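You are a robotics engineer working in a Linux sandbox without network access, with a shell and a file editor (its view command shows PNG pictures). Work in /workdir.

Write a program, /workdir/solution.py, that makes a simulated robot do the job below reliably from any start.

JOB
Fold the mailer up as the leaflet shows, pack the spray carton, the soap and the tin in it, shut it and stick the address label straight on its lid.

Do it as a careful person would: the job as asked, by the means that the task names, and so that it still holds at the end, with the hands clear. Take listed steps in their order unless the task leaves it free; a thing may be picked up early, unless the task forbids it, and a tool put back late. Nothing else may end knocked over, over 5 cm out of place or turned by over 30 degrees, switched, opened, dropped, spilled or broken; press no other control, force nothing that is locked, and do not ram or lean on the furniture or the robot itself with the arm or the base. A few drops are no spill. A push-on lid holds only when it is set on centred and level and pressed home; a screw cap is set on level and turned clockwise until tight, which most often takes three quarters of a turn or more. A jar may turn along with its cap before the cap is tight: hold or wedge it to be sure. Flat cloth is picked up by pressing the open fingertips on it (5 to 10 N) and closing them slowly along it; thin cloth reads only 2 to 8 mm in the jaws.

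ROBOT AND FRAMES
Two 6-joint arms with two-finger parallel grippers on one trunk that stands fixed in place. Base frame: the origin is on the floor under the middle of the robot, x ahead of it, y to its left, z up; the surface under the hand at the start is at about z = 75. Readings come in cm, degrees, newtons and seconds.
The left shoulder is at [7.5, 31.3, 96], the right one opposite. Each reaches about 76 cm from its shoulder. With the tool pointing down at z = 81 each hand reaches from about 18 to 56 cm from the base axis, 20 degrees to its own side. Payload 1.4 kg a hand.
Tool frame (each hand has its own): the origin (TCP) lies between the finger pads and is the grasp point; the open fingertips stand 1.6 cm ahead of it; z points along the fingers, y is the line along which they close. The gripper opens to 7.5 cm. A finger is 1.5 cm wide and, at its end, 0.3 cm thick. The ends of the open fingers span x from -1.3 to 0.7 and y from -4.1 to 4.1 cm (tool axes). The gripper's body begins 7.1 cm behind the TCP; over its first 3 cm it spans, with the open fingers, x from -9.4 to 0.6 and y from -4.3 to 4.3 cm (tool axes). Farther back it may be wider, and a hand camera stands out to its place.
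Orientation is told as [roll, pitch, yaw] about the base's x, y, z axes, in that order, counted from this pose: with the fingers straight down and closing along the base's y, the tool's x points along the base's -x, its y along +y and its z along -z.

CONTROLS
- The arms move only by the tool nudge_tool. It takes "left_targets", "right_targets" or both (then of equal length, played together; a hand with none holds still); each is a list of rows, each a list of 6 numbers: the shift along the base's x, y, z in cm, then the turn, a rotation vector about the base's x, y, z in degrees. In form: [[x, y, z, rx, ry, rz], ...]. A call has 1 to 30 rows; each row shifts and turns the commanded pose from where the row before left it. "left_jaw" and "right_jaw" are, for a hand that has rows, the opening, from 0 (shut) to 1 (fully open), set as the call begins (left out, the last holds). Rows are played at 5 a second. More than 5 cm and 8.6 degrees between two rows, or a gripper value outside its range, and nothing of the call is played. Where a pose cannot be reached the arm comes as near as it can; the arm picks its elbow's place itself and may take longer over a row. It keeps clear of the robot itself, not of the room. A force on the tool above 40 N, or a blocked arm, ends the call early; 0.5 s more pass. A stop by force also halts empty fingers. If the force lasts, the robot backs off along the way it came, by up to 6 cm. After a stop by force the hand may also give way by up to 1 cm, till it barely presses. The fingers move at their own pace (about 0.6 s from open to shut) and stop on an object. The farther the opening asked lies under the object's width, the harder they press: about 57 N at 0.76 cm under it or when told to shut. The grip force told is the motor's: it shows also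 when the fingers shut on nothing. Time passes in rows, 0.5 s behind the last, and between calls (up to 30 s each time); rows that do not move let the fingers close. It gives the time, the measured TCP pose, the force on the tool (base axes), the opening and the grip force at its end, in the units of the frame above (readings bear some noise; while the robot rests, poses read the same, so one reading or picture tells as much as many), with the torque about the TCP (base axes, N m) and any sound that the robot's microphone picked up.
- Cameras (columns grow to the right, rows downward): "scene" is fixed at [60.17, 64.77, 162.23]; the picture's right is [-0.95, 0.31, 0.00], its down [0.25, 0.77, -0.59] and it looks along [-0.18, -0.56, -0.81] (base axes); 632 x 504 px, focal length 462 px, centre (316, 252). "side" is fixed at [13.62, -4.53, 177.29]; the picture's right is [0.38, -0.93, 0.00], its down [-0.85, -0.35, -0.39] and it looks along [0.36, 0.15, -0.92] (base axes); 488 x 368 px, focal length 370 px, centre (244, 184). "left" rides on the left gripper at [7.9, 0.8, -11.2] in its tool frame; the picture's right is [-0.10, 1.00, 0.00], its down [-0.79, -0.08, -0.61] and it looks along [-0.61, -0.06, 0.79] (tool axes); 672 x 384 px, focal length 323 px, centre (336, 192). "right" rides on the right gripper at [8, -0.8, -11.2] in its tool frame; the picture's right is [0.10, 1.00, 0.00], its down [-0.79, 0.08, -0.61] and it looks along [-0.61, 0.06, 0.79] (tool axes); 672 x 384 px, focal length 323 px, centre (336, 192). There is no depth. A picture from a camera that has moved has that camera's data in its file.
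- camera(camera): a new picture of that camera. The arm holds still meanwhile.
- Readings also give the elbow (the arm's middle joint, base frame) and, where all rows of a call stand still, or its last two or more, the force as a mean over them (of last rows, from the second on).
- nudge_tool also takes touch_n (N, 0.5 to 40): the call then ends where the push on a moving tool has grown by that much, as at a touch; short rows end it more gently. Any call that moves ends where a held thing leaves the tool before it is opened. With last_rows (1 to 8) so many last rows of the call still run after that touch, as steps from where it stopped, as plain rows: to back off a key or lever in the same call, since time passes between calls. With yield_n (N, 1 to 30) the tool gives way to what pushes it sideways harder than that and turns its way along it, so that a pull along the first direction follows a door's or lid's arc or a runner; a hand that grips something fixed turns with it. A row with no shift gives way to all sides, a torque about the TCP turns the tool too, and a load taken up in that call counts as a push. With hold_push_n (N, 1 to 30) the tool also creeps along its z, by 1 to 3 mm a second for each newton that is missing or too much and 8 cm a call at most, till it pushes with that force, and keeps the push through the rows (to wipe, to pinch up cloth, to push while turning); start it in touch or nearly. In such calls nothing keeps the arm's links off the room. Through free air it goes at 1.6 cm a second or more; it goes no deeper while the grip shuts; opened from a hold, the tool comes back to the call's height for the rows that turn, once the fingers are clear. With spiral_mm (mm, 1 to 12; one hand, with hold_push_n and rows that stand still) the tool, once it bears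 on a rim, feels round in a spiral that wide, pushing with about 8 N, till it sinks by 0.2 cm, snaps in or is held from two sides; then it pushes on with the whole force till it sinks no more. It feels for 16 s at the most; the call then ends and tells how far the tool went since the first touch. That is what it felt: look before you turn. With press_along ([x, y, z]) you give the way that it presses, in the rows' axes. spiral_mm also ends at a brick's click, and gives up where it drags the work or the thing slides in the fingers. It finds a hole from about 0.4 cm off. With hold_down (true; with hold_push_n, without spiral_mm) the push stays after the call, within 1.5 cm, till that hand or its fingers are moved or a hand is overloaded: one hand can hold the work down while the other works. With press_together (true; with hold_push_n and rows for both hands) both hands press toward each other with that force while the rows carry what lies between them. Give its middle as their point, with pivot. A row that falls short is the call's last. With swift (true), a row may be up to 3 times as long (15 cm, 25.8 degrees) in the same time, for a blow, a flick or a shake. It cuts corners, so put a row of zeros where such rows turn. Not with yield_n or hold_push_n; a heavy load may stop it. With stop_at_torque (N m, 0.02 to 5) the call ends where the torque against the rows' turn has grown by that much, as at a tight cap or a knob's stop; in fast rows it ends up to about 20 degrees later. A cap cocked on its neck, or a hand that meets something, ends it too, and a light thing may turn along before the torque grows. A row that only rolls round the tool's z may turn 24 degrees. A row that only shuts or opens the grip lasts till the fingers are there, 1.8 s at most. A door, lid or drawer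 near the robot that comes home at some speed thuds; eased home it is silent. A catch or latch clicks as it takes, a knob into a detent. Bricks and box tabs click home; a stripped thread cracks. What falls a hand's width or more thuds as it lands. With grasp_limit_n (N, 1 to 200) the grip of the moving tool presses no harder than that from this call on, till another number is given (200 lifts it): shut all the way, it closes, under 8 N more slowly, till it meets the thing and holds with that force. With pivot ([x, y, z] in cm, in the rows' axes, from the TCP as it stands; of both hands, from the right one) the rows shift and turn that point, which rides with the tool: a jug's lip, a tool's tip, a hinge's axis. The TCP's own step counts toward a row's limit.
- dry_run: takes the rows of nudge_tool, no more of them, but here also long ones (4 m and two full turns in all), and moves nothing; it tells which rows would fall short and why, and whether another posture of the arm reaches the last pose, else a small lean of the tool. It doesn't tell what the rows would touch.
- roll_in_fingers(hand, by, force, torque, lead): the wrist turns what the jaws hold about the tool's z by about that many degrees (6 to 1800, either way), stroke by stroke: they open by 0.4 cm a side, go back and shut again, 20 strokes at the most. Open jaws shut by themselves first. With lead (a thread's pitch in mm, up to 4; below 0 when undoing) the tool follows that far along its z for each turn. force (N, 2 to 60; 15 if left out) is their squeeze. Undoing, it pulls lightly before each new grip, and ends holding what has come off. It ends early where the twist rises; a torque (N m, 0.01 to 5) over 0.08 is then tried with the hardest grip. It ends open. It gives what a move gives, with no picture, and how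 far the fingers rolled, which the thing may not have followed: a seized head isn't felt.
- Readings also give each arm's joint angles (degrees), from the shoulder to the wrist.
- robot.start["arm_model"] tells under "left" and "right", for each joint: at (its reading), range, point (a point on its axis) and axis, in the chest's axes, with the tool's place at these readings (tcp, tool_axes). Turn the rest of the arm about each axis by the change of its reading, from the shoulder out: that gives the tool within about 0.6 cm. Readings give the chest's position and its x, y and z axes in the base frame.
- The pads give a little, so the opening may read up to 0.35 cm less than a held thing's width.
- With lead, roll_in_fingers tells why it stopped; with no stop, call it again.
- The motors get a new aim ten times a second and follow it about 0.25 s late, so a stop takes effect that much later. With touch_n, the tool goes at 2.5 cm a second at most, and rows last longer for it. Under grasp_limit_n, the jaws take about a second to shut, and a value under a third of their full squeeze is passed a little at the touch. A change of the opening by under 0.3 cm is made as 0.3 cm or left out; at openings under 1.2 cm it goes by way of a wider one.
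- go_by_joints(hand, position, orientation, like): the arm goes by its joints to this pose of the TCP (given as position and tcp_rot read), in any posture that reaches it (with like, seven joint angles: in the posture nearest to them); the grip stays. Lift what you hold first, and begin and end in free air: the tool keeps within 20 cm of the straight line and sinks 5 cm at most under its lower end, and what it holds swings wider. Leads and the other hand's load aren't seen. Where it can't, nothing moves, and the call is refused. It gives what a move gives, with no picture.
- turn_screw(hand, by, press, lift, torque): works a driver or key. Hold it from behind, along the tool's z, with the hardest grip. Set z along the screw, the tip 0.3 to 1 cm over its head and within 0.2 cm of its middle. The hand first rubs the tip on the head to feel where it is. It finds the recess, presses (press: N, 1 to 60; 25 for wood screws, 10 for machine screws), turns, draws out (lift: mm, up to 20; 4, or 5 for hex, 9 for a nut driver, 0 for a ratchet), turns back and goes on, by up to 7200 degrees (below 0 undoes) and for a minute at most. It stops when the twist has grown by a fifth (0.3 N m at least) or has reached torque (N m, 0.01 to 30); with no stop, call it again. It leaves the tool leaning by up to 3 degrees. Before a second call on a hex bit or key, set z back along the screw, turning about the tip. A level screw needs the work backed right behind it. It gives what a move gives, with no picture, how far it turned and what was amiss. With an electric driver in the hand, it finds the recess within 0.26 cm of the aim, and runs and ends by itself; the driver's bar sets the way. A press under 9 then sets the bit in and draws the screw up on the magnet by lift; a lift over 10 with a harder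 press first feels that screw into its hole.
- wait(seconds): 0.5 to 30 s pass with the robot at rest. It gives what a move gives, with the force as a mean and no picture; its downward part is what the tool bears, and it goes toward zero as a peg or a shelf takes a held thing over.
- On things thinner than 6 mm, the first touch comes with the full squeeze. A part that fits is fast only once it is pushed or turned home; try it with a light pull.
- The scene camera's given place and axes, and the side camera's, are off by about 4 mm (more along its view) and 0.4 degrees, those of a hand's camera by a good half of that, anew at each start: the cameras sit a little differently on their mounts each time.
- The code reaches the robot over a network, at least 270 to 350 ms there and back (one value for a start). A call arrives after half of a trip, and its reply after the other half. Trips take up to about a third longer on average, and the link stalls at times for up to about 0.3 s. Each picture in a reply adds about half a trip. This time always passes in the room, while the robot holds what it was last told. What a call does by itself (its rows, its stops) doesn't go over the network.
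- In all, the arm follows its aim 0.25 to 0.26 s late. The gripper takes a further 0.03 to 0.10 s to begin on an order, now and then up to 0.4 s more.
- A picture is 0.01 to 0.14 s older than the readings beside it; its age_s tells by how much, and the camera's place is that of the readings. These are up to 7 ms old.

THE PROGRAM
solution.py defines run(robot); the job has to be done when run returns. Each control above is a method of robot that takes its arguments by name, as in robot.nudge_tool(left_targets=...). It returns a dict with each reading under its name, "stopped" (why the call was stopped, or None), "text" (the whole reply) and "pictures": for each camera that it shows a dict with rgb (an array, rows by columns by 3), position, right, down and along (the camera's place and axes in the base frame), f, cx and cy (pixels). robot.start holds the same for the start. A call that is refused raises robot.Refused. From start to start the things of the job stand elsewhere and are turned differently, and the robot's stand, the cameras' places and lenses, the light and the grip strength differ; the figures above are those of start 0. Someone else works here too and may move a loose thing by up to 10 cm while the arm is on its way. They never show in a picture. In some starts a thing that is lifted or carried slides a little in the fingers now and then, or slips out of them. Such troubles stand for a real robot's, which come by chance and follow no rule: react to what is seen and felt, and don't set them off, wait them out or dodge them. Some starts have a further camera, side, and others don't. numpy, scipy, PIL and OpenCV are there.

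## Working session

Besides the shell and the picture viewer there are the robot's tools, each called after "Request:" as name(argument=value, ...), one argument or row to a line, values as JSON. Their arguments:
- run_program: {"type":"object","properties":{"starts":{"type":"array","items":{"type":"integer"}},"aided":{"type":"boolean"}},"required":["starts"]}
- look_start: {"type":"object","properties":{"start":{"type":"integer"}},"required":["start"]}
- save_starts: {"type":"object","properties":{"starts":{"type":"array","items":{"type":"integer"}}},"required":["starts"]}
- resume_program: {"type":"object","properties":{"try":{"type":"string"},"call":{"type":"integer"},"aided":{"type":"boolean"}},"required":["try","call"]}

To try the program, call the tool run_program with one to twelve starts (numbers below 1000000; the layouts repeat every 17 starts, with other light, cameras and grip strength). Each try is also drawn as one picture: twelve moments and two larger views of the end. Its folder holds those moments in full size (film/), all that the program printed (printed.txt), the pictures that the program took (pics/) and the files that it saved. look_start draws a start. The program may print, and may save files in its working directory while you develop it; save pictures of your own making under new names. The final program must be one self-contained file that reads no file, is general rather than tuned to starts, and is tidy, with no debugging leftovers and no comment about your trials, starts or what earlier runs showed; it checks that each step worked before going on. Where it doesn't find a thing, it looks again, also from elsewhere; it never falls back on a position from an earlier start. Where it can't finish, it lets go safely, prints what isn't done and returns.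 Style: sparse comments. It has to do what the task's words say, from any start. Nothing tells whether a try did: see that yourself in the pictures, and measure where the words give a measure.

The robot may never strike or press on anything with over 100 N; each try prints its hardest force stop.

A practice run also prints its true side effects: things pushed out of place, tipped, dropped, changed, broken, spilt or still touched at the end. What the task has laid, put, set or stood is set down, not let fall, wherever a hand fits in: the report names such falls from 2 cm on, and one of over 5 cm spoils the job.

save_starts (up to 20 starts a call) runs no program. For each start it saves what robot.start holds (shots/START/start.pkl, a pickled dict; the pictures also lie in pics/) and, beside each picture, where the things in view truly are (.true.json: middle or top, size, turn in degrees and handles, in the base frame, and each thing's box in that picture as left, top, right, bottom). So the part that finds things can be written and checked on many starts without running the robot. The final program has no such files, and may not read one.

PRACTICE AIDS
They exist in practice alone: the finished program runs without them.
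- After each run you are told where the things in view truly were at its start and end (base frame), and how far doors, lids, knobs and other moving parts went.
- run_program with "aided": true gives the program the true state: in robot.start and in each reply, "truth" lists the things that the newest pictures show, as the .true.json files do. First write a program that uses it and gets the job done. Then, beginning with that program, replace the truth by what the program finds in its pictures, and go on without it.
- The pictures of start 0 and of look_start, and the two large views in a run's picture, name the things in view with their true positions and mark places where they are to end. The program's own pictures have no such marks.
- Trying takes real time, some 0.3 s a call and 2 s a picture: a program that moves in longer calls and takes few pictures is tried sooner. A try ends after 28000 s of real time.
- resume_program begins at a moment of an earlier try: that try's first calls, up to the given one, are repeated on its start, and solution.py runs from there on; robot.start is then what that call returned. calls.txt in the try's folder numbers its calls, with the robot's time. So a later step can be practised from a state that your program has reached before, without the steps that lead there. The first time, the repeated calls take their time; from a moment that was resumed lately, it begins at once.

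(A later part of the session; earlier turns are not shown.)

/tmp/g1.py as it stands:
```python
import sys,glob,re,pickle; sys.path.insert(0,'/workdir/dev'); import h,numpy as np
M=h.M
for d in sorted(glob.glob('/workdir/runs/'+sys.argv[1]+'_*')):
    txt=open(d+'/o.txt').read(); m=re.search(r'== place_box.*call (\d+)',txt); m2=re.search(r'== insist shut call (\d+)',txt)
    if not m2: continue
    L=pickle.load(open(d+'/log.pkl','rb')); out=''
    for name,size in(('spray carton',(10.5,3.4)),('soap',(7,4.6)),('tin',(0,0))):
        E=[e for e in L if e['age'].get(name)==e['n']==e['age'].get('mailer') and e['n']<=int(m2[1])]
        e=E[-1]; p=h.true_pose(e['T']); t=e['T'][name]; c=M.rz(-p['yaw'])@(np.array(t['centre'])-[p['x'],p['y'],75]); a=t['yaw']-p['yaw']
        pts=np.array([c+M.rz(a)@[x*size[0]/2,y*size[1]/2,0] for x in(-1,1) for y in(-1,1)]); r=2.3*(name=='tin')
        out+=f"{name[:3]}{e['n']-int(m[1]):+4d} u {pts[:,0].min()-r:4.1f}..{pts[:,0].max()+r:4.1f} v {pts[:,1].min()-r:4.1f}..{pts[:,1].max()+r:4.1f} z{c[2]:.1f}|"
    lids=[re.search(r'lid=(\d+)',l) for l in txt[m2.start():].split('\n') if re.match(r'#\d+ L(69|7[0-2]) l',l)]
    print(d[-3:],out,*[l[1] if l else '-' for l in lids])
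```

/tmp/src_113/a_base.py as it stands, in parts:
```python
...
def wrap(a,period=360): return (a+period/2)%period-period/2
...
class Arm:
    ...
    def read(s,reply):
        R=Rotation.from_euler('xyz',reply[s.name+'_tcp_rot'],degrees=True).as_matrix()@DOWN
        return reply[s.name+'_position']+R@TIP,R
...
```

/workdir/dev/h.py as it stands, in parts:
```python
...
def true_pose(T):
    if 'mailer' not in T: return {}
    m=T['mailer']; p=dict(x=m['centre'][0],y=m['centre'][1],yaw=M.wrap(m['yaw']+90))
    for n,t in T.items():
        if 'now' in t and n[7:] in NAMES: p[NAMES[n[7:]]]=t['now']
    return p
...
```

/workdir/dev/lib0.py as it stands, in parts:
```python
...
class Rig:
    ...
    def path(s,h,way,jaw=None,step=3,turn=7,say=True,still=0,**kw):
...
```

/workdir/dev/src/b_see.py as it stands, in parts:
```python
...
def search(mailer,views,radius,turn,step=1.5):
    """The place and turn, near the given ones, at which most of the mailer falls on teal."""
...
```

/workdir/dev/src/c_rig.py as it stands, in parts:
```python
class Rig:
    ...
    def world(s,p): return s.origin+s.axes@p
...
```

```bash
cd /workdir; cat > /tmp/r1.py <<'E'
import sys,glob,re
for d in sorted(sum([glob.glob('/workdir/runs/'+a+'_*') for a in sys.argv[1:]],[])):
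    try: txt=open(d+'/o.txt').read()
    except: continue
    m=re.search(r'== roll_wall -1 call (\d+)',txt); m2=re.search(r'== seat_wall -1 call (\d+).*',txt); m3=re.search(r'== unbar call (\d+).*',txt)
    if not m2: continue
    pre=txt[:m.start()]; F=re.findall(r'\| F ([\d.]+)/([\d.]+) B ([\d.]+)/([\d.]+)',pre)[-1]
    l=[x for x in pre.split('\n') if re.match(r'#\d+ L\d+ l',x)][-1]
    seg=txt[m.start():m2.end()]
    fr=re.findall(r'(?<![a-z])fro=(\d+)',seg); ba=re.findall(r'(?<![a-z])bac=(\d+)',seg)
    npush=len([x for x in pre[pre.rfind('== insist bar'):].split('\n') if re.match(r'#\d+ L16\d l',x)])
    print(d[-12:],'F',F[1],'B',F[3],re.sub(r'\s+',' ',l[l.index(' e '):l.index(' g ')]),'n',npush,'fro',*fr,'| bac',*ba,'| seat',m3 and int(m3[1])-int(m2[1]))
E
python3 /tmp/r1.py 11[0-9]
```

```text
111_start100 F 86.4 B 85.7  e [0.4 0.1 0.2] F [ 5 -1 21] n 0 fro | bac | seat 8
/111_start85 F 88.5 B 85.7  e [ 0.2 0.2 -0.1] F [ 8 0 23] n 0 fro | bac | seat 8
/111_start86 F 89.4 B 85.2  e [ 0.6 0.1 -0. ] F [ 1 -1 19] n 0 fro | bac | seat 8
/111_start90 F 86.0 B 87.9  e [-0.5 0.1 0.3] F [-7 -1 21] n 0 fro | bac | seat 19
/111_start95 F 87.8 B 86.6  e [-0. -0. 0.3] F [-2 1 21] n 0 fro | bac | seat 8
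/111_start96 F 87.2 B 85.6  e [ 0.5 -0. -0. ] F [ 5 -1 21] n 0 fro | bac | seat 8
/111_start99 F 92.5 B 89.6  e [ 0.6 -0.1 0.3] F [-2 -1 21] n 0 fro | bac | seat None
112_start106 F 86.3 B 88.3  e [-0.1 -0. 0.2] F [-1 0 20] n 0 fro | bac | seat 8
112_start107 F 87.0 B 86.3  e [-0.1 0.2 0.4] F [-5 0 22] n 0 fro | bac | seat 19
112_start111 F 86.6 B 88.0  e [-0.6 -0. 0.1] F [-5 0 21] n 0 fro | bac | seat 8
112_start112 F 86.9 B 90.1  e [-0.3 0.1 0.1] F [-1 0 20] n 0 fro | bac | seat 11
112_start113 F 89.1 B 86.2  e [ 0.4 -0. 0.1] F [ 2 -2 20] n 0 fro | bac | seat 8
112_start114 F 89.1 B 85.8  e [0.3 0. 0. ] F [ 0 0 21] n 0 fro | bac | seat 8
112_start116 F 87.4 B 86.1  e [0.6 0.2 0.2] F [ 2 -1 24] n 0 fro | bac | seat 9
112_start117 F 86.3 B 88.7  e [ 0. 0. -0.] F [ 4 -2 22] n 0 fro | bac | seat 8
113_start119 F 89.0 B 85.6  e [ 0.4 0.5 -0. ] F [-1 -2 21] n 0 fro | bac | seat 8
113_start120 F 86.4 B 85.4  e [ 0.3 0.2 -0.1] F [ 4 0 21] n 0 fro | bac | seat 11
113_start121 F 88.4 B 85.6  e [-0.1 0.3 -0.3] F [ 1 0 20] n 0 fro | bac | seat 8
113_start122 F 88.4 B 85.7  e [0.1 0. 0.1] F [ 1 -2 22] n 0 fro | bac | seat 8
113_start125 F 87.8 B 87.1  e [-0.2 0.1 0.4] F [-3 0 23] n 0 fro | bac | seat 11
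113_start126 F 88.7 B 87.8  e [-0.1 0.3 -0.1] F [-4 0 21] n 0 fro | bac | seat 19
113_start132 F 86.4 B 85.8  e [0.2 0.1 0.2] F [ 7 -1 23] n 0 fro | bac | seat 8
115_start153 F 86.7 B 86.5  e [0.3 0.2 0.1] F [ 6 -1 21] n 0 fro | bac | seat 16
115_start154 F 86.8 B 85.9  e [ 0.2 0.2 -0.2] F [ 4 -1 20] n 0 fro | bac | seat 11
115_start155 F 88.5 B 85.1  e [ 0.4 0.2 -0.2] F [ 4 -3 21] n 0 fro | bac | seat 8
115_start156 F 86.8 B 87.3  e [-0.3 0. 0.1] F [ 1 -1 22] n 0 fro | bac | seat 8
115_start157 F 86.3 B 88.3  e [-0.4 0.1 0.3] F [-4 -1 22] n 0 fro | bac | seat 8
115_start161 F 88.3 B 85.1  e [ 0.6 0.4 -0.1] F [ 5 -1 21] n 0 fro | bac | seat 8
115_start162 F 87.5 B 86.4  e [-0.4 -0.2 0.3] F [-7 0 22] n 0 fro | bac | seat 19
115_start165 F 89.5 B 87.0  e [0.3 0. 0.2] F [ 2 -1 21] n 0 fro | bac | seat 8
119_start171 F 87.3 B 84.9  e [ 0.5 0.2 -0.1] F [ 3 -2 21] n 0 fro | bac | seat 8
119_start175 F 88.8 B 85.5  e [0.4 0. 0. ] F [-1 1 20] n 0 fro | bac | seat 8
119_start176 F 86.3 B 87.9  e [-0.7 0.1 0.3] F [-7 0 22] n 0 fro | bac | seat None
119_start177 F 85.9 B 88.1  e [-0.3 0.2 -0.3] F [-2 0 20] n 0 fro | bac | seat 8
119_start179 F 86.6 B 88.6  e [-0.4 -0. 0.2] F [-4 -1 20] n 0 fro | bac | seat 8
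119_start180 F 87.9 B 87.8  e [-0.2 0.3 0. ] F [-3 0 20] n 0 fro | bac | seat 8
119_start181 F 86.8 B 89.9  e [-0.4 0.1 0.2] F [-5 -2 22] n 0 fro | bac | seat 8
119_start182 F 88.6 B 85.2  e [0.4 0.1 0.3] F [ 0 -1 20] n 0 fro | bac | seat 8
119_start183 F 87.1 B 85.5  e [ 0.2 0.2 -0. ] F [ 3 0 21] n 0 fro | bac | seat 8
119_start184 F 86.4 B 85.1  e [0.5 0.2 0.1] F [ 8 -1 21] n 0 fro | bac | seat 8
119_start185 F 85.7 B 88.5  e [-0.6 0.1 0.1] F [ 2 -1 22] n 0 fro | bac | seat 8
119_start186 F 89.7 B 84.6  e [ 0.6 -0.2 0.2] F [ 1 1 21] n 0 fro | bac | seat 16
```

```bash
cd /workdir; sed -i "s/fro=/front=/; s/bac=/back=/" /tmp/r1.py; python3 /tmp/r1.py 11[0-9]; cat dev/o.py
```

```text
111_start100 F 86.4 B 85.7  e [0.4 0.1 0.2] F [ 5 -1 21] n 0 fro 86 87 86 | bac 86 | seat 8
/111_start85 F 88.5 B 85.7  e [ 0.2 0.2 -0.1] F [ 8 0 23] n 0 fro 88 89 88 | bac 86 | seat 8
/111_start86 F 89.4 B 85.2  e [ 0.6 0.1 -0. ] F [ 1 -1 19] n 0 fro 89 90 | bac 85 84 | seat 8
/111_start90 F 86.0 B 87.9  e [-0.5 0.1 0.3] F [-7 -1 21] n 0 fro 86 87 88 89 89 | bac 88 87 86 86 | seat 19
/111_start95 F 87.8 B 86.6  e [-0. -0. 0.3] F [-2 1 21] n 0 fro 88 89 | bac 87 86 | seat 8
/111_start96 F 87.2 B 85.6  e [ 0.5 -0. -0. ] F [ 5 -1 21] n 0 fro 87 88 87 | bac 86 85 86 | seat 8
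/111_start99 F 92.5 B 89.6  e [ 0.6 -0.1 0.3] F [-2 -1 21] n 0 fro 92 91 | bac 90 91 | seat None
112_start106 F 86.3 B 88.3  e [-0.1 -0. 0.2] F [-1 0 20] n 0 fro 86 87 88 88 | bac 88 87 | seat 8
112_start107 F 87.0 B 86.3  e [-0.1 0.2 0.4] F [-5 0 22] n 0 fro 87 88 | bac 86 | seat 19
112_start111 F 86.6 B 88.0  e [-0.6 -0. 0.1] F [-5 0 21] n 0 fro 87 87 88 89 89 | bac 88 87 86 86 | seat 8
112_start112 F 86.9 B 90.1  e [-0.3 0.1 0.1] F [-1 0 20] n 0 fro 87 88 | bac 90 89 | seat 11
112_start113 F 89.1 B 86.2  e [ 0.4 -0. 0.1] F [ 2 -2 20] n 0 fro 89 | bac 86 | seat 8
112_start114 F 89.1 B 85.8  e [0.3 0. 0. ] F [ 0 0 21] n 0 fro 89 | bac 86 | seat 8
112_start116 F 87.4 B 86.1  e [0.6 0.2 0.2] F [ 2 -1 24] n 0 fro 87 88 | bac 86 | seat 9
112_start117 F 86.3 B 88.7  e [ 0. 0. -0.] F [ 4 -2 22] n 0 fro 86 87 | bac 89 88 | seat 8
113_start119 F 89.0 B 85.6  e [ 0.4 0.5 -0. ] F [-1 -2 21] n 0 fro 89 90 | bac 86 85 86 | seat 8
113_start120 F 86.4 B 85.4  e [ 0.3 0.2 -0.1] F [ 4 0 21] n 0 fro 86 87 | bac 85 85 | seat 11
113_start121 F 88.4 B 85.6  e [-0.1 0.3 -0.3] F [ 1 0 20] n 0 fro 88 89 | bac 86 85 86 | seat 8
113_start122 F 88.4 B 85.7  e [0.1 0. 0.1] F [ 1 -2 22] n 0 fro 88 89 88 | bac 86 85 86 | seat 8
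113_start125 F 87.8 B 87.1  e [-0.2 0.1 0.4] F [-3 0 23] n 0 fro 88 89 | bac 87 86 | seat 11
113_start126 F 88.7 B 87.8  e [-0.1 0.3 -0.1] F [-4 0 21] n 0 fro 89 | bac 88 | seat 19
113_start132 F 86.4 B 85.8  e [0.2 0.1 0.2] F [ 7 -1 23] n 0 fro 86 87 | bac 86 85 86 | seat 8
115_start153 F 86.7 B 86.5  e [0.3 0.2 0.1] F [ 6 -1 21] n 0 fro 87 | bac 86 86 | seat 16
115_start154 F 86.8 B 85.9  e [ 0.2 0.2 -0.2] F [ 4 -1 20] n 0 fro 87 | bac 86 85 86 | seat 11
115_start155 F 88.5 B 85.1  e [ 0.4 0.2 -0.2] F [ 4 -3 21] n 0 fro 88 89 90 89 | bac 85 84 | seat 8
115_start156 F 86.8 B 87.3  e [-0.3 0. 0.1] F [ 1 -1 22] n 0 fro 87 88 | bac 87 | seat 8
115_start157 F 86.3 B 88.3  e [-0.4 0.1 0.3] F [-4 -1 22] n 0 fro 86 87 88 88 | bac 88 87 | seat 8
115_start161 F 88.3 B 85.1  e [ 0.6 0.4 -0.1] F [ 5 -1 21] n 0 fro 88 89 | bac 85 84 85 | seat 8
115_start162 F 87.5 B 86.4  e [-0.4 -0.2 0.3] F [-7 0 22] n 0 fro 88 88 89 88 | bac 86 86 85 86 | seat 19
115_start165 F 89.5 B 87.0  e [0.3 0. 0.2] F [ 2 -1 21] n 0 fro 90 | bac 87 86 | seat 8
119_start171 F 87.3 B 84.9  e [ 0.5 0.2 -0.1] F [ 3 -2 21] n 0 fro 87 88 | bac 85 84 85 | seat 8
119_start175 F 88.8 B 85.5  e [0.4 0. 0. ] F [-1 1 20] n 0 fro 89 90 89 | bac 86 85 | seat 8
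119_start176 F 86.3 B 87.9  e [-0.7 0.1 0.3] F [-7 0 22] n 0 fro 86 87 90 92 91 91 | bac 88 87 85 80 77 78 78 | seat None
119_start177 F 85.9 B 88.1  e [-0.3 0.2 -0.3] F [-2 0 20] n 0 fro 86 87 | bac 88 87 | seat 8
119_start179 F 86.6 B 88.6  e [-0.4 -0. 0.2] F [-4 -1 20] n 0 fro 87 87 88 | bac 89 88 | seat 8
119_start180 F 87.9 B 87.8  e [-0.2 0.3 0. ] F [-3 0 20] n 0 fro 88 89 | bac 88 | seat 8
119_start181 F 86.8 B 89.9  e [-0.4 0.1 0.2] F [-5 -2 22] n 0 fro 87 88 | bac 90 89 88 88 | seat 8
119_start182 F 88.6 B 85.2  e [0.4 0.1 0.3] F [ 0 -1 20] n 0 fro 89 | bac 85 86 | seat 8
119_start183 F 87.1 B 85.5  e [ 0.2 0.2 -0. ] F [ 3 0 21] n 0 fro 87 88 87 | bac 86 85 | seat 8
119_start184 F 86.4 B 85.1  e [0.5 0.2 0.1] F [ 8 -1 21] n 0 fro 86 87 86 | bac 85 | seat 8
119_start185 F 85.7 B 88.5  e [-0.6 0.1 0.1] F [ 2 -1 22] n 0 fro 86 | bac 88 88 | seat 8
119_start186 F 89.7 B 84.6  e [ 0.6 -0.2 0.2] F [ 1 1 21] n 0 fro 90 91 | bac 85 84 | seat 16
"""o.py RUN [START] [from:to call] [v|l] : summary of a run's logs"""
import sys,glob,re
a=sys.argv[1:]; run=a.pop(0); mode=a.pop() if a and a[-1] in('v','l','s') else ''; lo,hi=0,9999
if a and ':' in a[-1]: x,y=a.pop().split(':'); lo,hi=int(x or 0),int(y or 9999)
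for d in sorted(glob.glob(f'/workdir/runs/{int(run):03d}_start'+(a[0] if a else '*'))):
    print('###',d.split('/')[-1]); n=0; last=''
    for l in open(d+'/o.txt'):
        m=re.search(r'(?:^#|@|call |!! )(\d+)',l); n=int(m[1]) if m else n
        if not lo<=n<=hi: continue
        if l[0]=='#' and (mode!='v' or l.rstrip().endswith('|') and 0): continue
        if l.startswith('  @') and mode not in('v','l'): continue
        if l.startswith(' !!'):
            l=re.sub(r"hand out of reach, approached as far as the arm can: row \d+ |; the commanded pose.*|\(the readings.*|the arm would |the force on the tool passed its ",'',l).replace('"','').replace("'",'')
            k=re.sub(r'[\d.]+','',l)
            if k==last and mode!='v': continue
            last=k
        if mode=='s' and not re.match('== (EXC|end)',l): continue
        print(re.sub(r' +',' ',l.rstrip()).replace('[ ','[').replace(' ]',']').replace('. ',' ').replace('.]',']').replace('-0 ','0 ').replace('0.','.').replace(' .',' .') if 0 else re.sub(r'\.(?=[ \]])','',re.sub(r' +',' ',l.rstrip())).replace('[ ','[').replace(' ]',']'))
```

```bash
cd /workdir; cat > /tmp/r2.py <<'E'
import sys,glob,re
for d in sorted(sum([glob.glob('/workdir/runs/'+a+'_*') for a in sys.argv[1:]],[])):
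    try: txt=open(d+'/o.txt').read()
    except: continue
    m=re.search(r'== insist bar_walls call (\d+)',txt); m2=re.search(r'== roll_wall -1 call (\d+).*',txt)
    if not m2: continue
    seg=txt[m.start():m2.start()]
    F=re.findall(r'\| F [\d.]+/([\d.]+) B [\d.]+/([\d.]+)',seg)
    ls=re.findall(r'#\d+ L15\d l .*? e \[\s*(\S+).*?F \[\s*(\S+)',seg)
    print(d[-3:],'lay',' '.join(f'{a}/{b}' for a,b in ls),'|',' '.join(f'{float(a):.0f},{float(b):.0f}' for a,b in F),'| calls',int(m2[1])-int(m[1]))
E
python3 /tmp/r2.py 11[2-9]
```

```text
106 lay 0.2/0 0.1/-1 0.2/0 0./-3 -0.1/-2 -0.1/-2 | 88,91 86,88 | calls 51
107 lay 0.1/-4 -0.1/-1 -0.2/-3 -0.4/-4 -0.4/-8 -0.5/-3 | 84,89 87,86 | calls 53
111 lay -0.1/2 -0./-2 -0.5/0 -0.5/-5 -0.6/-8 -0.6/-10 -0.7/-7 | 88,91 87,88 | calls 52
112 lay 0.2/0 0.2/-1 0.1/1 -0.2/-5 -0.2/-5 -0.3/-1 | 87,90 | calls 46
113 lay 0.1/1 -0.2/0 -0.2/-1 0.2/-3 0.2/-1 | 90,85 89,86 | calls 58
114 lay 0.2/-1 0.1/-2 -0.2/-1 0.3/-2 0.2/-4 0.2/-2 | 92,86 91,84 89,86 | calls 64
116 lay 0.1/0 0.1/-1 0.5/0 0.6/1 0.8/0 | 92,89 92,81 87,86 | calls 64
117 lay -0.1/0 -0./1 0.6/0 0.5/0 0.3/0 | 92,87 92,84 86,89 | calls 64
119 lay 0./-1 -0.3/0 0.4/0 0.4/-3 0.2/-2 0.1/0 | 92,91 89,86 | calls 47
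120 lay 0.3/-1 0.1/0 0.2/-1 0.7/1 0.7/2 | 92,87 92,81 86,85 | calls 65
121 lay 0.1/1 -0./-1 0.4/-2 0.2/-3 0.1/-2 0./-1 | 92,90 90,84 88,86 | calls 57
122 lay 0./1 -0.1/-2 -0.3/-1 0.3/-2 0.4/0 0.4/0 | 92,91 92,82 88,86 | calls 60
125 lay 0./1 -0.1/0 0./0 -0.2/-4 -0.3/-7 -0.4/-3 | 88,91 88,87 | calls 47
126 lay 0.1/-1 0./-2 -0.1/-1 -0.3/-4 -0.5/-5 -0.5/-4 | 87,90 89,88 | calls 51
132 lay -0./-1 0./1 0.3/-2 0.7/0 0.5/1 | 92,89 92,82 86,86 | calls 67
153 lay 0.3/0 -0./-1 0.6/-2 0.8/-3 0.6/1 | 92,88 92,82 87,86 | calls 65
154 lay 0./2 -0.1/-1 0.3/-1 0.5/-1 0.5/1 | 92,88 92,81 87,86 | calls 66
155 lay -0.3/0 0./-1 0.6/0 0.6/1 0.5/2 | 92,86 92,82 88,85 | calls 59
156 lay 0.1/0 0./0 0.4/-2 0.2/-1 0.1/-3 -0./0 | 92,88 91,84 87,87 | calls 64
157 lay -0./0 -0.1/-1 0.1/-2 -0.3/-6 -0.5/-6 -0.5/-3 | 87,91 86,88 | calls 51
161 lay -0.2/0 -0.3/-1 0.5/0 0.8/-1 0.7/0 | 92,88 92,81 88,85 | calls 57
162 lay 0.1/-1 0.1/-2 -0.1/0 -0.3/-5 -0.5/-5 -0.6/-10 -0.6/-7 | 88,91 88,86 | calls 52
165 lay -0./0 0./-2 0.3/0 0.1/-2 0.1/0 | 90,86 90,86 90,87 | calls 65
171 lay 0.1/0 0.1/0 0.3/-1 0.8/-1 0.7/2 | 92,88 92,81 87,85 | calls 61
175 lay 0.2/1 0.1/-2 -0.3/-1 0.2/-3 0.2/-3 0.2/-3 | 90,88 89,86 | calls 47
176 lay -0.2/0 -0.2/0 -0.3/-4 -0.6/-7 -0.8/-9 -0.8/-9 -0.8/-8 | 88,91 86,88 | calls 48
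177 lay -0.1/-3 0./-2 0./-2 -0.2/-5 -0.4/-5 -0.4/-1 | 88,90 86,88 | calls 51
179 lay 0.1/2 -0./-1 0.2/-1 -0.3/-5 -0.3/-6 -0.4/-4 | 88,90 87,89 | calls 51
180 lay 0.1/2 -0./-1 -0.2/-2 -0.4/-4 -0.5/-6 -0.5/-9 | 86,90 88,88 | calls 53
181 lay 0.3/2 -0./0 -0.4/-2 -0.2/-4 -0.4/-4 -0.4/-5 | 87,90 | calls 46
182 lay -0.2/-2 -0.2/1 -0.2/-2 0.2/-3 0.2/-5 0.1/-3 | 92,86 91,83 89,85 | calls 62
183 lay 0./-2 0./0 0.2/0 0.6/-1 0.5/-2 | 92,87 92,81 87,86 | calls 67
184 lay 0.1/-1 0./-2 0.6/-2 0.8/2 0.9/2 | 92,87 92,82 86,85 | calls 59
185 lay -0.2/-1 0.1/-2 0.3/-2 0.1/-3 -0./-2 -0.1/-2 | 92,89 91,83 88,86 86,88 | calls 69
186 lay 0.1/0 -0.1/-2 0.4/0 0.3/0 0.2/-1 | 92,86 91,84 90,85 | calls 59
```

```bash
cd /workdir; cat > /tmp/r3.py <<'E'
import sys,glob,re,pickle; sys.path.insert(0,'/workdir/dev'); import h,numpy as np
M=h.M
for d in sorted(sum([glob.glob('/workdir/runs/'+a+'_*') for a in sys.argv[1:]],[])):
    try: txt=open(d+'/o.txt').read(); H=pickle.load(open(d+'/hist.pkl','rb'))
    except: continue
    ms=[re.search(r'== %s call (\d+)'%k,txt) for k in('roll_wall -1','seat_wall -1','unbar')]
    ns=[int(m[1]) for m in ms if m]
    if len(ns)<2: continue
    t=[H[n][1].world(H[n][1].tip('left'))[0] for n in ns]; P=[h.true_pose(H[n][2]) for n in ns]
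    print(d[-3:],'hand',*[f'{x-t[0]:.2f}' for x in t[1:]],'box',*[f"{p['x']-P[0]['x']:.1f}" for p in P[1:]],'back',*[f"{p['back']-P[0]['back']:.1f}" for p in P[1:]],end=' || ')
E
python3 /tmp/r3.py 11[2-9]
```

```text
106 hand 0.13 0.20 box 0.1 0.2 back -1.2 -1.2 || 107 hand 0.17 0.31 box 0.1 0.4 back -0.6 -2.4 || 111 hand 0.55 0.77 box 0.6 0.8 back -2.3 -3.0 || 112 hand 0.13 0.38 box 0.1 0.4 back -0.7 -3.4 || 113 hand -0.08 -0.15 box 0.1 0.2 back 0.1 0.7 || 114 hand -0.04 -0.06 box 0.1 0.2 back 0.5 1.1 || 116 hand -0.04 -0.11 box 0.0 0.1 back -0.2 0.2 || 117 hand -0.03 -0.10 box 0.0 0.1 back -0.5 -0.4 || 119 hand 0.04 -0.02 box 0.1 0.3 back -0.1 0.4 || 120 hand -0.10 -0.25 box 0.0 0.0 back -0.1 0.3 || 121 hand 0.01 -0.03 box 0.0 0.1 back -0.1 0.3 || 122 hand -0.04 -0.08 box 0.1 0.2 back 0.1 0.8 || 125 hand 0.24 0.42 box 0.2 0.5 back -1.0 -0.8 || 126 hand 0.17 0.40 box 0.3 0.6 back -0.2 -1.9 || 132 hand -0.13 -0.25 box 0.0 0.0 back -0.1 0.2 || 153 hand -0.04 -0.14 box 0.0 0.0 back -0.5 -0.4 || 154 hand -0.04 -0.14 box 0.0 0.0 back -0.3 -0.5 || 155 hand -0.05 -0.15 box -0.1 0.0 back -0.7 -0.1 || 156 hand 0.04 0.02 box 0.0 0.1 back -0.6 -0.3 || 157 hand 0.26 0.37 box 0.2 0.4 back -1.5 -1.8 || 161 hand 0.04 -0.08 box 0.1 0.1 back -0.5 0.3 || 162 hand 0.47 0.82 box 0.5 0.8 back -0.7 -1.4 || 165 hand 0.01 -0.01 box 0.0 0.1 back -0.7 -0.2 || 171 hand -0.12 -0.23 box 0.1 0.1 back -0.3 0.3 || 175 hand 0.07 0.06 box 0.2 0.3 back -0.2 0.5 || 176 hand 1.59 box 0.5 back -10.4 || 177 hand 0.21 0.30 box 0.2 0.4 back -0.7 -0.6 || 179 hand 0.18 0.25 box 0.0 0.2 back -1.0 -1.0 || 180 hand 0.11 0.24 box 0.3 0.5 back 0.1 -0.1 || 181 hand 0.21 0.35 box 0.1 0.3 back -1.4 -1.8 || 182 hand -0.01 -0.01 box 0.1 0.2 back 0.3 0.7 || 183 hand -0.07 -0.14 box 0.0 0.0 back -0.1 0.4 || 184 hand -0.10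 -0.16 box 0.1 0.1 back 0.3 0.6 || 185 hand 0.03 0.03 box 0.0 0.0 back -0.6 -0.9 || 186 hand 0.08 0.03 box 0.1 0.2 back -0.6 0.4 || 
```

```bash
cd /workdir; python3 /tmp/g2.py '11[59]' 2>&1 | sed -E 's/  */ /g'; python3 /tmp/g1.py '11[59]'
```

```text
153 inhand true [-0.69 -0.1 0.77] 20 fit [-0.41 -0.09 0.49] 59 0.54 boxerr 0. lag -0. placed [2.25 2.74] later [2.5 2.8]
154 inhand true [ 0.26 -0.09 0.98] 21 fit [-0.36 0.04 0.5 ] 70 0.65 boxerr 0.1 lag 0.1 placed [2.25 2.74] later [2.45 2.66]
155 inhand true [ 0.91 -0.26 0.18] 20 fit [-0.31 0.23 0.2 ] 76 0.64 boxerr 0.5 lag 0.2 placed [2.8 2.9] later [2.7 3.1]
156 inhand true [-0.31 -0.37 0.77] 20 fit [-0.37 0.08 0.48] 64 0.59 boxerr 0.4 lag -0. placed [2.4 2.9] later [2.7 3. ]
157 inhand true [-0.19 -0.04 0.86] 20 fit [-0.44 0.11 0.78] 60 0.56 boxerr 0.2 lag 0. placed [2.3 2.9] later [2.3 2.8]
161 inhand true [-0.43 0.07 1.06] 20 fit [-0.64 -0.27 0.39] 74 0.67 boxerr -0.4 lag -0. placed [2.2 2.6] later [2.8 2.6]
162 inhand true [ 0.02 -0.02 0.93] 20 fit [-0.33 -0.02 0.75] 85 0.75 boxerr 0.1 lag 0. placed [2.45 2.84] later [2.5 2.8]
165 inhand true [-0.39 -0.36 1.01] 20 fit [-0.46 0.11 0.56] 60 0.53 boxerr 0.4 lag 0. placed [2.25 2.74] later [2.56 3.36]
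171 inhand true [-0.09 0.21 1.08] 20 fit [-0.33 -0.07 0.52] 74 0.71 boxerr -0.3 lag 0.1 placed [2.45 2.64] later [2.5 2.7]
175 inhand true [ 0.14 -0.19 0.68] 21 fit [-0.41 0.08 0.67] 86 0.74 boxerr 0.1 lag 0. placed [2.2 2.8] later [2.2 3. ]
177 inhand true [-0.1 0.44 0.8 ] 21 fit [-0.47 0.5 0.7 ] 79 0.69 boxerr 0.1 lag -0. placed [2.2 3.3] later [2.42 3.42]
179 inhand true [-0.24 0.2 1.07] 19 fit [-0.48 0.1 0.86] 74 0.67 boxerr -0.1 lag -0. placed [2.15 2.94] later [2.3 3. ]
180 inhand true [-0.37 -0.42 1.1 ] 20 fit [-0.44 0.09 0.8 ] 78 0.72 boxerr 0.4 lag 0. placed [2.1 2.7] later [2.4 2.8]
181 inhand true [-0.06 -0.09 0.79] 19 fit [-0.47 -0.17 0.74] 70 0.64 boxerr -0. lag 0. placed [2.05 2.84] later [2.15 3.14]
182 inhand true [-0.63 -0.3 0.77] 20 fit [-0.45 0.19 0.59] 75 0.68 boxerr 0.5 lag 0.2 placed [2.15 2.94] later [2.6 3.3]
183 inhand true [-0.04 -0.69 0.91] 20 fit [-0.45 -0.05 0.52] 69 0.65 boxerr 0.4 lag 0.2 placed [2.46 2.54] later [2.5 2.6]
184 inhand true [-0.31 -0.28 0.89] 20 fit [-0.47 0.1 0.53] 61 0.59 boxerr 0.2 lag 0. placed [2.35 2.84] later [2.35 2.86]
185 inhand true [-0.16 -0.33 0.63] 20 fit [-0.32 -0.19 0.53] 77 0.69 boxerr -0. lag 0. placed [2.5 2.6] later [2.5 2.6]
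186 inhand true [-0.34 -0. 1.05] 20 fit [-0.48 0.15 0.53] 69 0.64 boxerr 0.2 lag -0. placed [2.2 3.1] later [2.3 3.2]
153 spr +91 u  0.8.. 4.2 v -2.5.. 8.0 z1.2|soa +91 u -3.6.. 3.4 v -8.5..-3.7 z1.1|tin +91 u -3.7.. 0.9 v  0.6.. 5.2 z1.1| 82 92 - - -
154 spr +91 u  0.6.. 4.1 v -2.5.. 8.0 z1.2|soa +91 u -3.6.. 3.4 v -8.2..-3.6 z1.1|tin +91 u -4.0.. 0.6 v  0.5.. 5.1 z1.1| 83 91 92 - -
155 spr +82 u  1.0.. 4.5 v -2.3.. 8.2 z1.2|soa +82 u -3.9.. 3.1 v -8.3..-3.7 z1.1|tin +82 u -3.8.. 0.8 v  0.5.. 5.1 z1.1| 84 92 - - -
156 spr +91 u  0.9.. 4.5 v -2.3.. 8.3 z1.2|soa +91 u -3.6.. 3.4 v -8.1..-3.5 z1.1|tin +91 u -3.6.. 1.0 v  0.6.. 5.2 z1.1| 84 92 - - -
157 spr +91 u  0.5.. 4.1 v -2.4.. 8.2 z1.2|soa +91 u -3.5.. 3.5 v -8.2..-3.6 z1.1|tin +91 u -4.0.. 0.6 v  0.6.. 5.2 z1.1| 85 91 - - -
161 spr +82 u  1.1.. 4.5 v -2.7.. 7.8 z1.2|soa +82 u -3.5.. 3.5 v -8.1..-3.5 z1.1|tin +82 u -3.4.. 1.2 v  0.7.. 5.3 z1.1| 83 91 - - -
162 spr +91 u  0.9.. 4.3 v -2.4.. 8.1 z1.2|soa +91 u -3.7.. 3.3 v -8.1..-3.5 z1.1|tin +91 u -3.9.. 0.7 v  0.8.. 5.4 z1.1| 84 92 - - -
165 spr +91 u  0.8.. 4.4 v -1.8.. 8.7 z1.2|soa +91 u -3.4.. 3.6 v -8.1..-3.5 z1.1|tin +91 u -4.0.. 0.6 v  0.7.. 5.3 z1.1| 84 - 85 86 91
171 spr +82 u  0.8.. 4.2 v -2.5.. 8.0 z1.2|soa +82 u -3.6.. 3.4 v -8.1..-3.5 z1.1|tin +82 u -3.8.. 0.8 v  0.5.. 5.1 z1.1| 83 92 - - -
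175 spr +82 u  0.5.. 4.0 v -2.3.. 8.2 z1.2|soa +82 u -3.4.. 3.8 v -8.2..-3.4 z1.1|tin +82 u -4.0.. 0.6 v  0.8.. 5.4 z1.1| 83 92 - - -
177 spr +91 u  0.6.. 4.2 v -1.9.. 8.7 z1.2|soa +91 u -3.9.. 3.1 v -8.0..-3.4 z1.1|tin +91 u -3.9.. 0.7 v  0.7.. 5.3 z1.1| 82 83 84 85 89
179 spr +91 u  0.6.. 4.0 v -2.2.. 8.3 z1.2|soa +91 u -3.5.. 3.5 v -8.0..-3.4 z1.1|tin +91 u -4.0.. 0.6 v  0.9.. 5.5 z1.1| 83 92 - - -
180 spr +91 u  0.6.. 4.2 v -2.4.. 8.2 z1.2|soa +91 u -3.4.. 3.6 v -8.4..-3.6 z1.1|tin +91 u -3.9.. 0.7 v  0.5.. 5.1 z1.1| 83 92 - - -
181 spr +91 u  0.3.. 3.9 v -2.2.. 8.4 z1.2|soa +91 u -3.5.. 3.5 v -7.9..-3.3 z1.1|tin +91 u -4.3.. 0.3 v  0.9.. 5.5 z1.1| 84 91 - - -
182 spr +91 u  0.9.. 4.3 v -2.0.. 8.6 z1.2|soa +91 u -3.7.. 3.3 v -8.2..-3.4 z1.1|tin +91 u -3.7.. 0.9 v  0.6.. 5.2 z1.1| 84 91 - - -
183 spr +91 u  0.8.. 4.2 v -2.6.. 7.8 z1.2|soa +91 u -3.6.. 3.4 v -8.2..-3.4 z1.1|tin +91 u -3.8.. 0.8 v  0.5.. 5.1 z1.1| 84 92 - - -
184 spr +82 u  0.7.. 4.1 v -2.4.. 8.1 z1.2|soa +82 u -3.8.. 3.2 v -8.4..-3.8 z1.1|tin +82 u -4.2.. 0.4 v  0.5.. 5.1 z1.1| 84 92 - - -
185 spr +82 u  0.9.. 4.4 v -2.7.. 7.8 z1.2|soa +82 u -3.9.. 3.1 v -8.2..-3.6 z1.1|tin +82 u -3.9.. 0.7 v  0.5.. 5.1 z1.1| 84 92 - - -
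186 spr +91 u  0.6.. 4.0 v -2.2.. 8.3 z1.2|soa +91 u -3.9.. 3.1 v -8.1..-3.5 z1.1|tin +91 u -4.2.. 0.4 v  0.6.. 5.2 z1.1| 84 91 92 - -
```

```bash
cd /workdir; cat > /tmp/g3.py <<'E'
import sys,glob,re,pickle; sys.path.insert(0,'/workdir/dev'); import h,numpy as np
M=h.M
for d in sorted(glob.glob('/workdir/runs/'+sys.argv[1]+'_*')):
    txt=open(d+'/o.txt').read(); ms=[re.search(r'== %s.*? call (\d+)'%k,txt) for k in('pack soap','pack tin','place_box','insist fold_wings','insist shut')]
    if not all(ms): continue
    L=pickle.load(open(d+'/log.pkl','rb')); ns=[int(m[1]) for m in ms]
    def rel(e,name):
        p=h.true_pose(e['T']); t=e['T'][name]; c=M.rz(-p['yaw'])@(np.array(t['centre'])-[p['x'],p['y'],75]); return f"{c[0]:.1f},{c[1]:.1f},{M.wrap(t['yaw']-p['yaw'],90):.0f}"
    out=[]
    for name,k in(('spray carton',0),('soap',1)):
      for a,b in list(zip(ns,ns[1:]))[k:]:
        E=[e for e in L if e['age'].get(name)==e['n']==e['age'].get('mailer') and a<e['n']<=b]
        out.append(rel(E[-1],name) if E else '-')
      out.append('|')
    print(d[-3:],*out)
E
python3 /tmp/g3.py '11[59]'; grep -n -A32 '== pack soap' runs/115_start165/o.txt | sed -E 's/  */ /g' | cut -c1-150 | tail -16
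```

```text
153 2.3,2.7,1 2.2,2.8,0 2.4,2.8,0 2.5,2.8,0 | -0.2,-6.0,0 -0.2,-6.1,-1 -0.1,-6.1,-1 |
154 2.3,2.7,1 2.3,2.7,1 2.4,2.8,1 2.3,2.8,1 | -0.2,-5.9,0 0.0,-5.8,1 -0.1,-5.9,0 |
155 2.8,2.9,-1 2.7,3.0,-1 2.7,3.1,0 2.8,3.0,-1 | -0.4,-5.9,0 -0.4,-5.9,0 -0.4,-6.0,0 |
156 2.4,2.9,0 2.6,3.1,0 2.7,3.0,0 2.7,3.0,1 | -0.2,-5.7,-1 -0.1,-5.7,-1 -0.1,-5.8,0 |
157 2.3,2.9,0 2.3,2.9,1 2.3,2.9,1 2.3,2.9,1 | 0.0,-5.8,0 0.0,-5.8,1 0.0,-5.9,0 |
161 2.2,2.6,2 2.3,2.6,1 2.7,2.6,0 2.8,2.6,0 | -0.1,-5.7,0 -0.1,-5.7,0 -0.0,-5.8,0 |
162 2.5,2.8,1 2.6,2.9,0 2.5,2.8,0 2.6,2.9,0 | -0.2,-5.8,0 -0.2,-5.8,0 -0.2,-5.8,0 |
165 2.3,2.7,0 2.5,3.4,-1 2.4,3.3,-1 2.6,3.5,-1 | -0.0,-5.8,-1 0.1,-5.9,0 0.1,-5.8,0 |
171 2.5,2.6,0 2.5,2.7,0 2.5,2.7,0 2.5,2.7,0 | -0.1,-5.7,0 -0.1,-5.8,0 -0.1,-5.8,0 |
175 2.2,2.8,-1 2.3,3.0,-1 2.2,2.9,-1 2.3,3.0,-1 | 0.2,-5.8,2 0.2,-5.8,2 0.2,-5.8,2 |
177 2.2,3.3,-1 2.2,3.4,-1 2.4,3.4,-1 2.4,3.4,-1 | -0.4,-5.8,0 -0.5,-5.7,0 -0.4,-5.7,0 |
179 2.1,2.9,0 2.2,3.0,-1 2.3,3.0,-1 2.3,3.1,0 | -0.1,-5.8,0 -0.1,-5.8,0 0.0,-5.7,0 |
180 2.1,2.7,1 2.3,3.0,0 2.3,2.8,1 2.4,2.9,1 | -0.0,-5.8,-1 0.0,-6.0,-1 0.1,-6.0,-1 |
181 2.1,2.8,-1 2.1,3.0,-1 2.0,3.0,-1 2.1,3.1,-1 | -0.0,-5.6,1 0.1,-5.7,1 0.0,-5.6,0 |
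182 2.1,2.9,1 2.4,3.4,1 2.5,3.4,0 2.6,3.3,0 | -0.1,-5.8,1 -0.3,-5.8,1 -0.2,-5.8,1 |
183 2.5,2.5,-1 2.5,2.6,0 2.5,2.5,-1 2.5,2.6,0 | -0.1,-5.8,0 -0.2,-5.9,0 -0.1,-5.8,1 |
184 2.4,2.8,0 2.4,3.0,0 2.4,2.8,0 2.4,2.9,0 | -0.3,-5.9,0 -0.3,-6.1,0 -0.3,-6.1,0 |
185 2.5,2.6,0 2.5,2.6,0 2.5,2.6,0 2.6,2.6,-1 | -0.4,-5.8,0 -0.4,-5.9,0 -0.4,-5.9,0 |
186 2.2,3.1,-1 2.3,3.2,0 2.2,3.1,-1 2.3,3.1,0 | -0.4,-5.7,0 -0.4,-5.7,-1 -0.4,-5.8,0 |
377-#410 L67 l [-6.2 21.9 18. ] e [0.1 0. 0.2] F [-1 0 0] g 4.05 | 
378-#411 L133 l [32.3 44. 12.5] e [0.2 0.1 0.5] F [1 0 0] g 7.45 | 
379- @412 tin [35.6 46.1 0. ] err [-0.1 0.4 -0. ] 26 0.72
380-#413 L47 l [35.6 46.1 4.9] e [-0.1 -0.2 -0.2] F [-1 -1 2] g 7.45 | 
381- @414 tin [35.7 45.9 0.2] err [ 0. 0.2 -0. ] 27 0.75
382-#415 L21 l [35.7 45.9 0.5] e [ 0.3 -0.4 0. ] F [0 0 2] g 7.45 | 
383-#416 grip l 4.42 16.0 
384-#417 L21 l [35.7 45.9 3.7] e [ 0.3 -0.5 0.1] F [-2 0 -1] g 4.42 | 
385-#418 L133 l [-2.8 2.6 11.5] e [-0. 0. -0.4] F [-1 1 -1] g 4.42 | 
386- @422 L29 at [41.5 9.8 0.6] err [-0.1 0.5 -0.4] 863 0.89 
387-#423 L29 l [-1.8 2.6 2.7] e [0.2 0.2 0.1] F [ 0 -1 2] g 4.42 | 
388-#424 L29 l [-1.8 2.6 0.6] e [-0. 0.2 -0. ] F [ 1 -1 1] g 4.42 | 
389-#425 grip l 5.3 0.2 
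390-#426 L30 l [-3. 5.6 13. ] e [ 0.1 -0.2 0.4] F [ 4 -3 0] g 5.3 | 
391-#427 L93 l [-5.8 22.1 18. ] e [-0.2 -0.3 0.1] F [-5 -1 -2] g 5.3 | 
392-== place_box (41, 1) call 427 t 745 | @41.6,9.3,1
```

```bash
cd /workdir; grep -h '!!' runs/11[0-9]_*/o.txt | grep -v heard | sed -E 's/[0-9]+/N/g; s/N\.N/N/g' | cut -c1-200 | sort | uniq -c | sort -rn | head -20; grep -B3 -A4 'passed its' runs/119_start183/o.txt runs/115_start165/o.txt | sed -E 's/  */ /g; s/runs.1.._start//' | cut -c1-200
```

```text
     10    !! N ['left hand out of reach, approached as far as the arm can: row N (row N: the arm would meet the other arm; short by N cm and N degrees)']
      6    !! N ['stopped in row N (right hand): the held thing left the tool; the commanded pose is now the measured one']
      6    !! N ["right hand out of reach, approached as far as the arm can: row N (row N: the arm would meet the robot's body; short by N cm and N degrees)"]
      4    !! N ['right hand out of reach, approached as far as the arm can: row N (row N: the arm would meet the other arm; short by N cm and N degrees)']
      3    !! N ['stopped in row N (left hand): the force on the tool passed its limit at N N (the readings are from after the stop); the commanded pose is now the measured one']
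      2    !! N ['the left forearm leant on something, up to N N']
      2    !! N ['left hand out of reach, approached as far as the arm can: row N (row N: the arm would meet the other arm; short by N cm and N degrees)', 'right hand out of reach, approached as far as the ar
      2    !! N ["left hand out of reach, approached as far as the arm can: row N (row N: the arm can't take that pose from this posture; short by N cm and N degrees)"]
      1    !! N ['the right forearm leant on something, up to N N', 'stopped in row N (right hand): the arm was blocked; the commanded pose is now the measured one']
      1    !! N ['the right forearm leant on something, up to N N', 'stopped in row N (right hand): the arm was blocked (hand on something outside); the commanded pose is now the measured one']
      1    !! N ['stopped in row N (left hand): the held thing left the tool; the commanded pose is now the measured one']
183/o.txt-#196 L79 l [1.5 5. 1.7] e [ 0.2 -0.2 0.2] F [0 1 2] g 0.0 | @=(41.6, 2.2, -1, 5)
183/o.txt-#197 L79 l [1.5 5. 0.3] e [-0.2 -0. -0.3] F [-1 0 19] g 0.0 | @=(41.4, 2.1, 0, 1) lout=1 rout=1
183/o.txt- @201 L79 at [41.3 2.6 0.3] err [-0.1 0.5 0.3] 640 0.9 | F 86.7/87.6 B 44.4/45.6
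183/o.txt: !! 202 ['stopped in row 2 (left hand): the force on the tool passed its limit at 40 N (the readings are from after the stop); the commanded pose is now the measured one']
183/o.txt-#202 L80 r [-6. -5.5 2.8] e [0. 0. 0.] F [1 1 0] g 5.02 | @=(42.2, 2.1, 2, 1) back=44 front=58 lout=0 rfear=-1 rout=0
183/o.txt-#203 L81 r [ 0.1 -5.5 5.3] e [ 0.6 -0.4 -0.4] F [-8 -2 4] g 5.03 | @=(42.2, 2.2, 2, 0) front=128
183/o.txt-#205 L82 r [-6.5 -4.5 4.4] e [0.3 0. 0.1] F [1 0 2] g 5.02 | front=77
183/o.txt-#206 grip r 0.27 33.3 @=(42.1, 2.3, 1, 0)
--
183/o.txt-#584 L60 r [-2.7 -1.7 7.6] e [-0.2 -0.3 0. ] F [0 0 2] g 0.03 | 
183/o.txt-#586 L61 l [ 2.3 -1.9 8.7] e [-0.2 0.1 -0.2] F [-3 2 0] g 0.0 | @=(41.3, 0.4, 0, 0) lid=91
183/o.txt-#587 L61 l [ 2.3 -1.9 7.2] e [-0. 0. -0.1] F [ 1 0 11] g 0.0 | @=(41.2, 0.3, 1, 0) lid=92
183/o.txt: !! 588 ['stopped in row 2 (left hand): the force on the tool passed its limit at 40 N (the readings are from after the stop); the commanded pose is now the measured one']
183/o.txt-#588 L62 r [-2.9 -1.9 7.8] e [0. 0. 0.] F [0 0 1] g 1.04 | lid=91
183/o.txt-#589 L62 r [-4. -1.7 8.1] e [-0.2 0. -0.1] F [ 0 -1 -2] g 1.04 | 
183/o.txt-#590 L62 r [-6.5 -1.7 8.7] e [-0.2 0.1 -0.1] F [ 1 -1 -2] g 1.04 | 
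183/o.txt-#591 L63 r [ -4. -20. 16.] e [-0.1 -0.1 -0.4] F [-3 0 -1] g 1.04 | 
```

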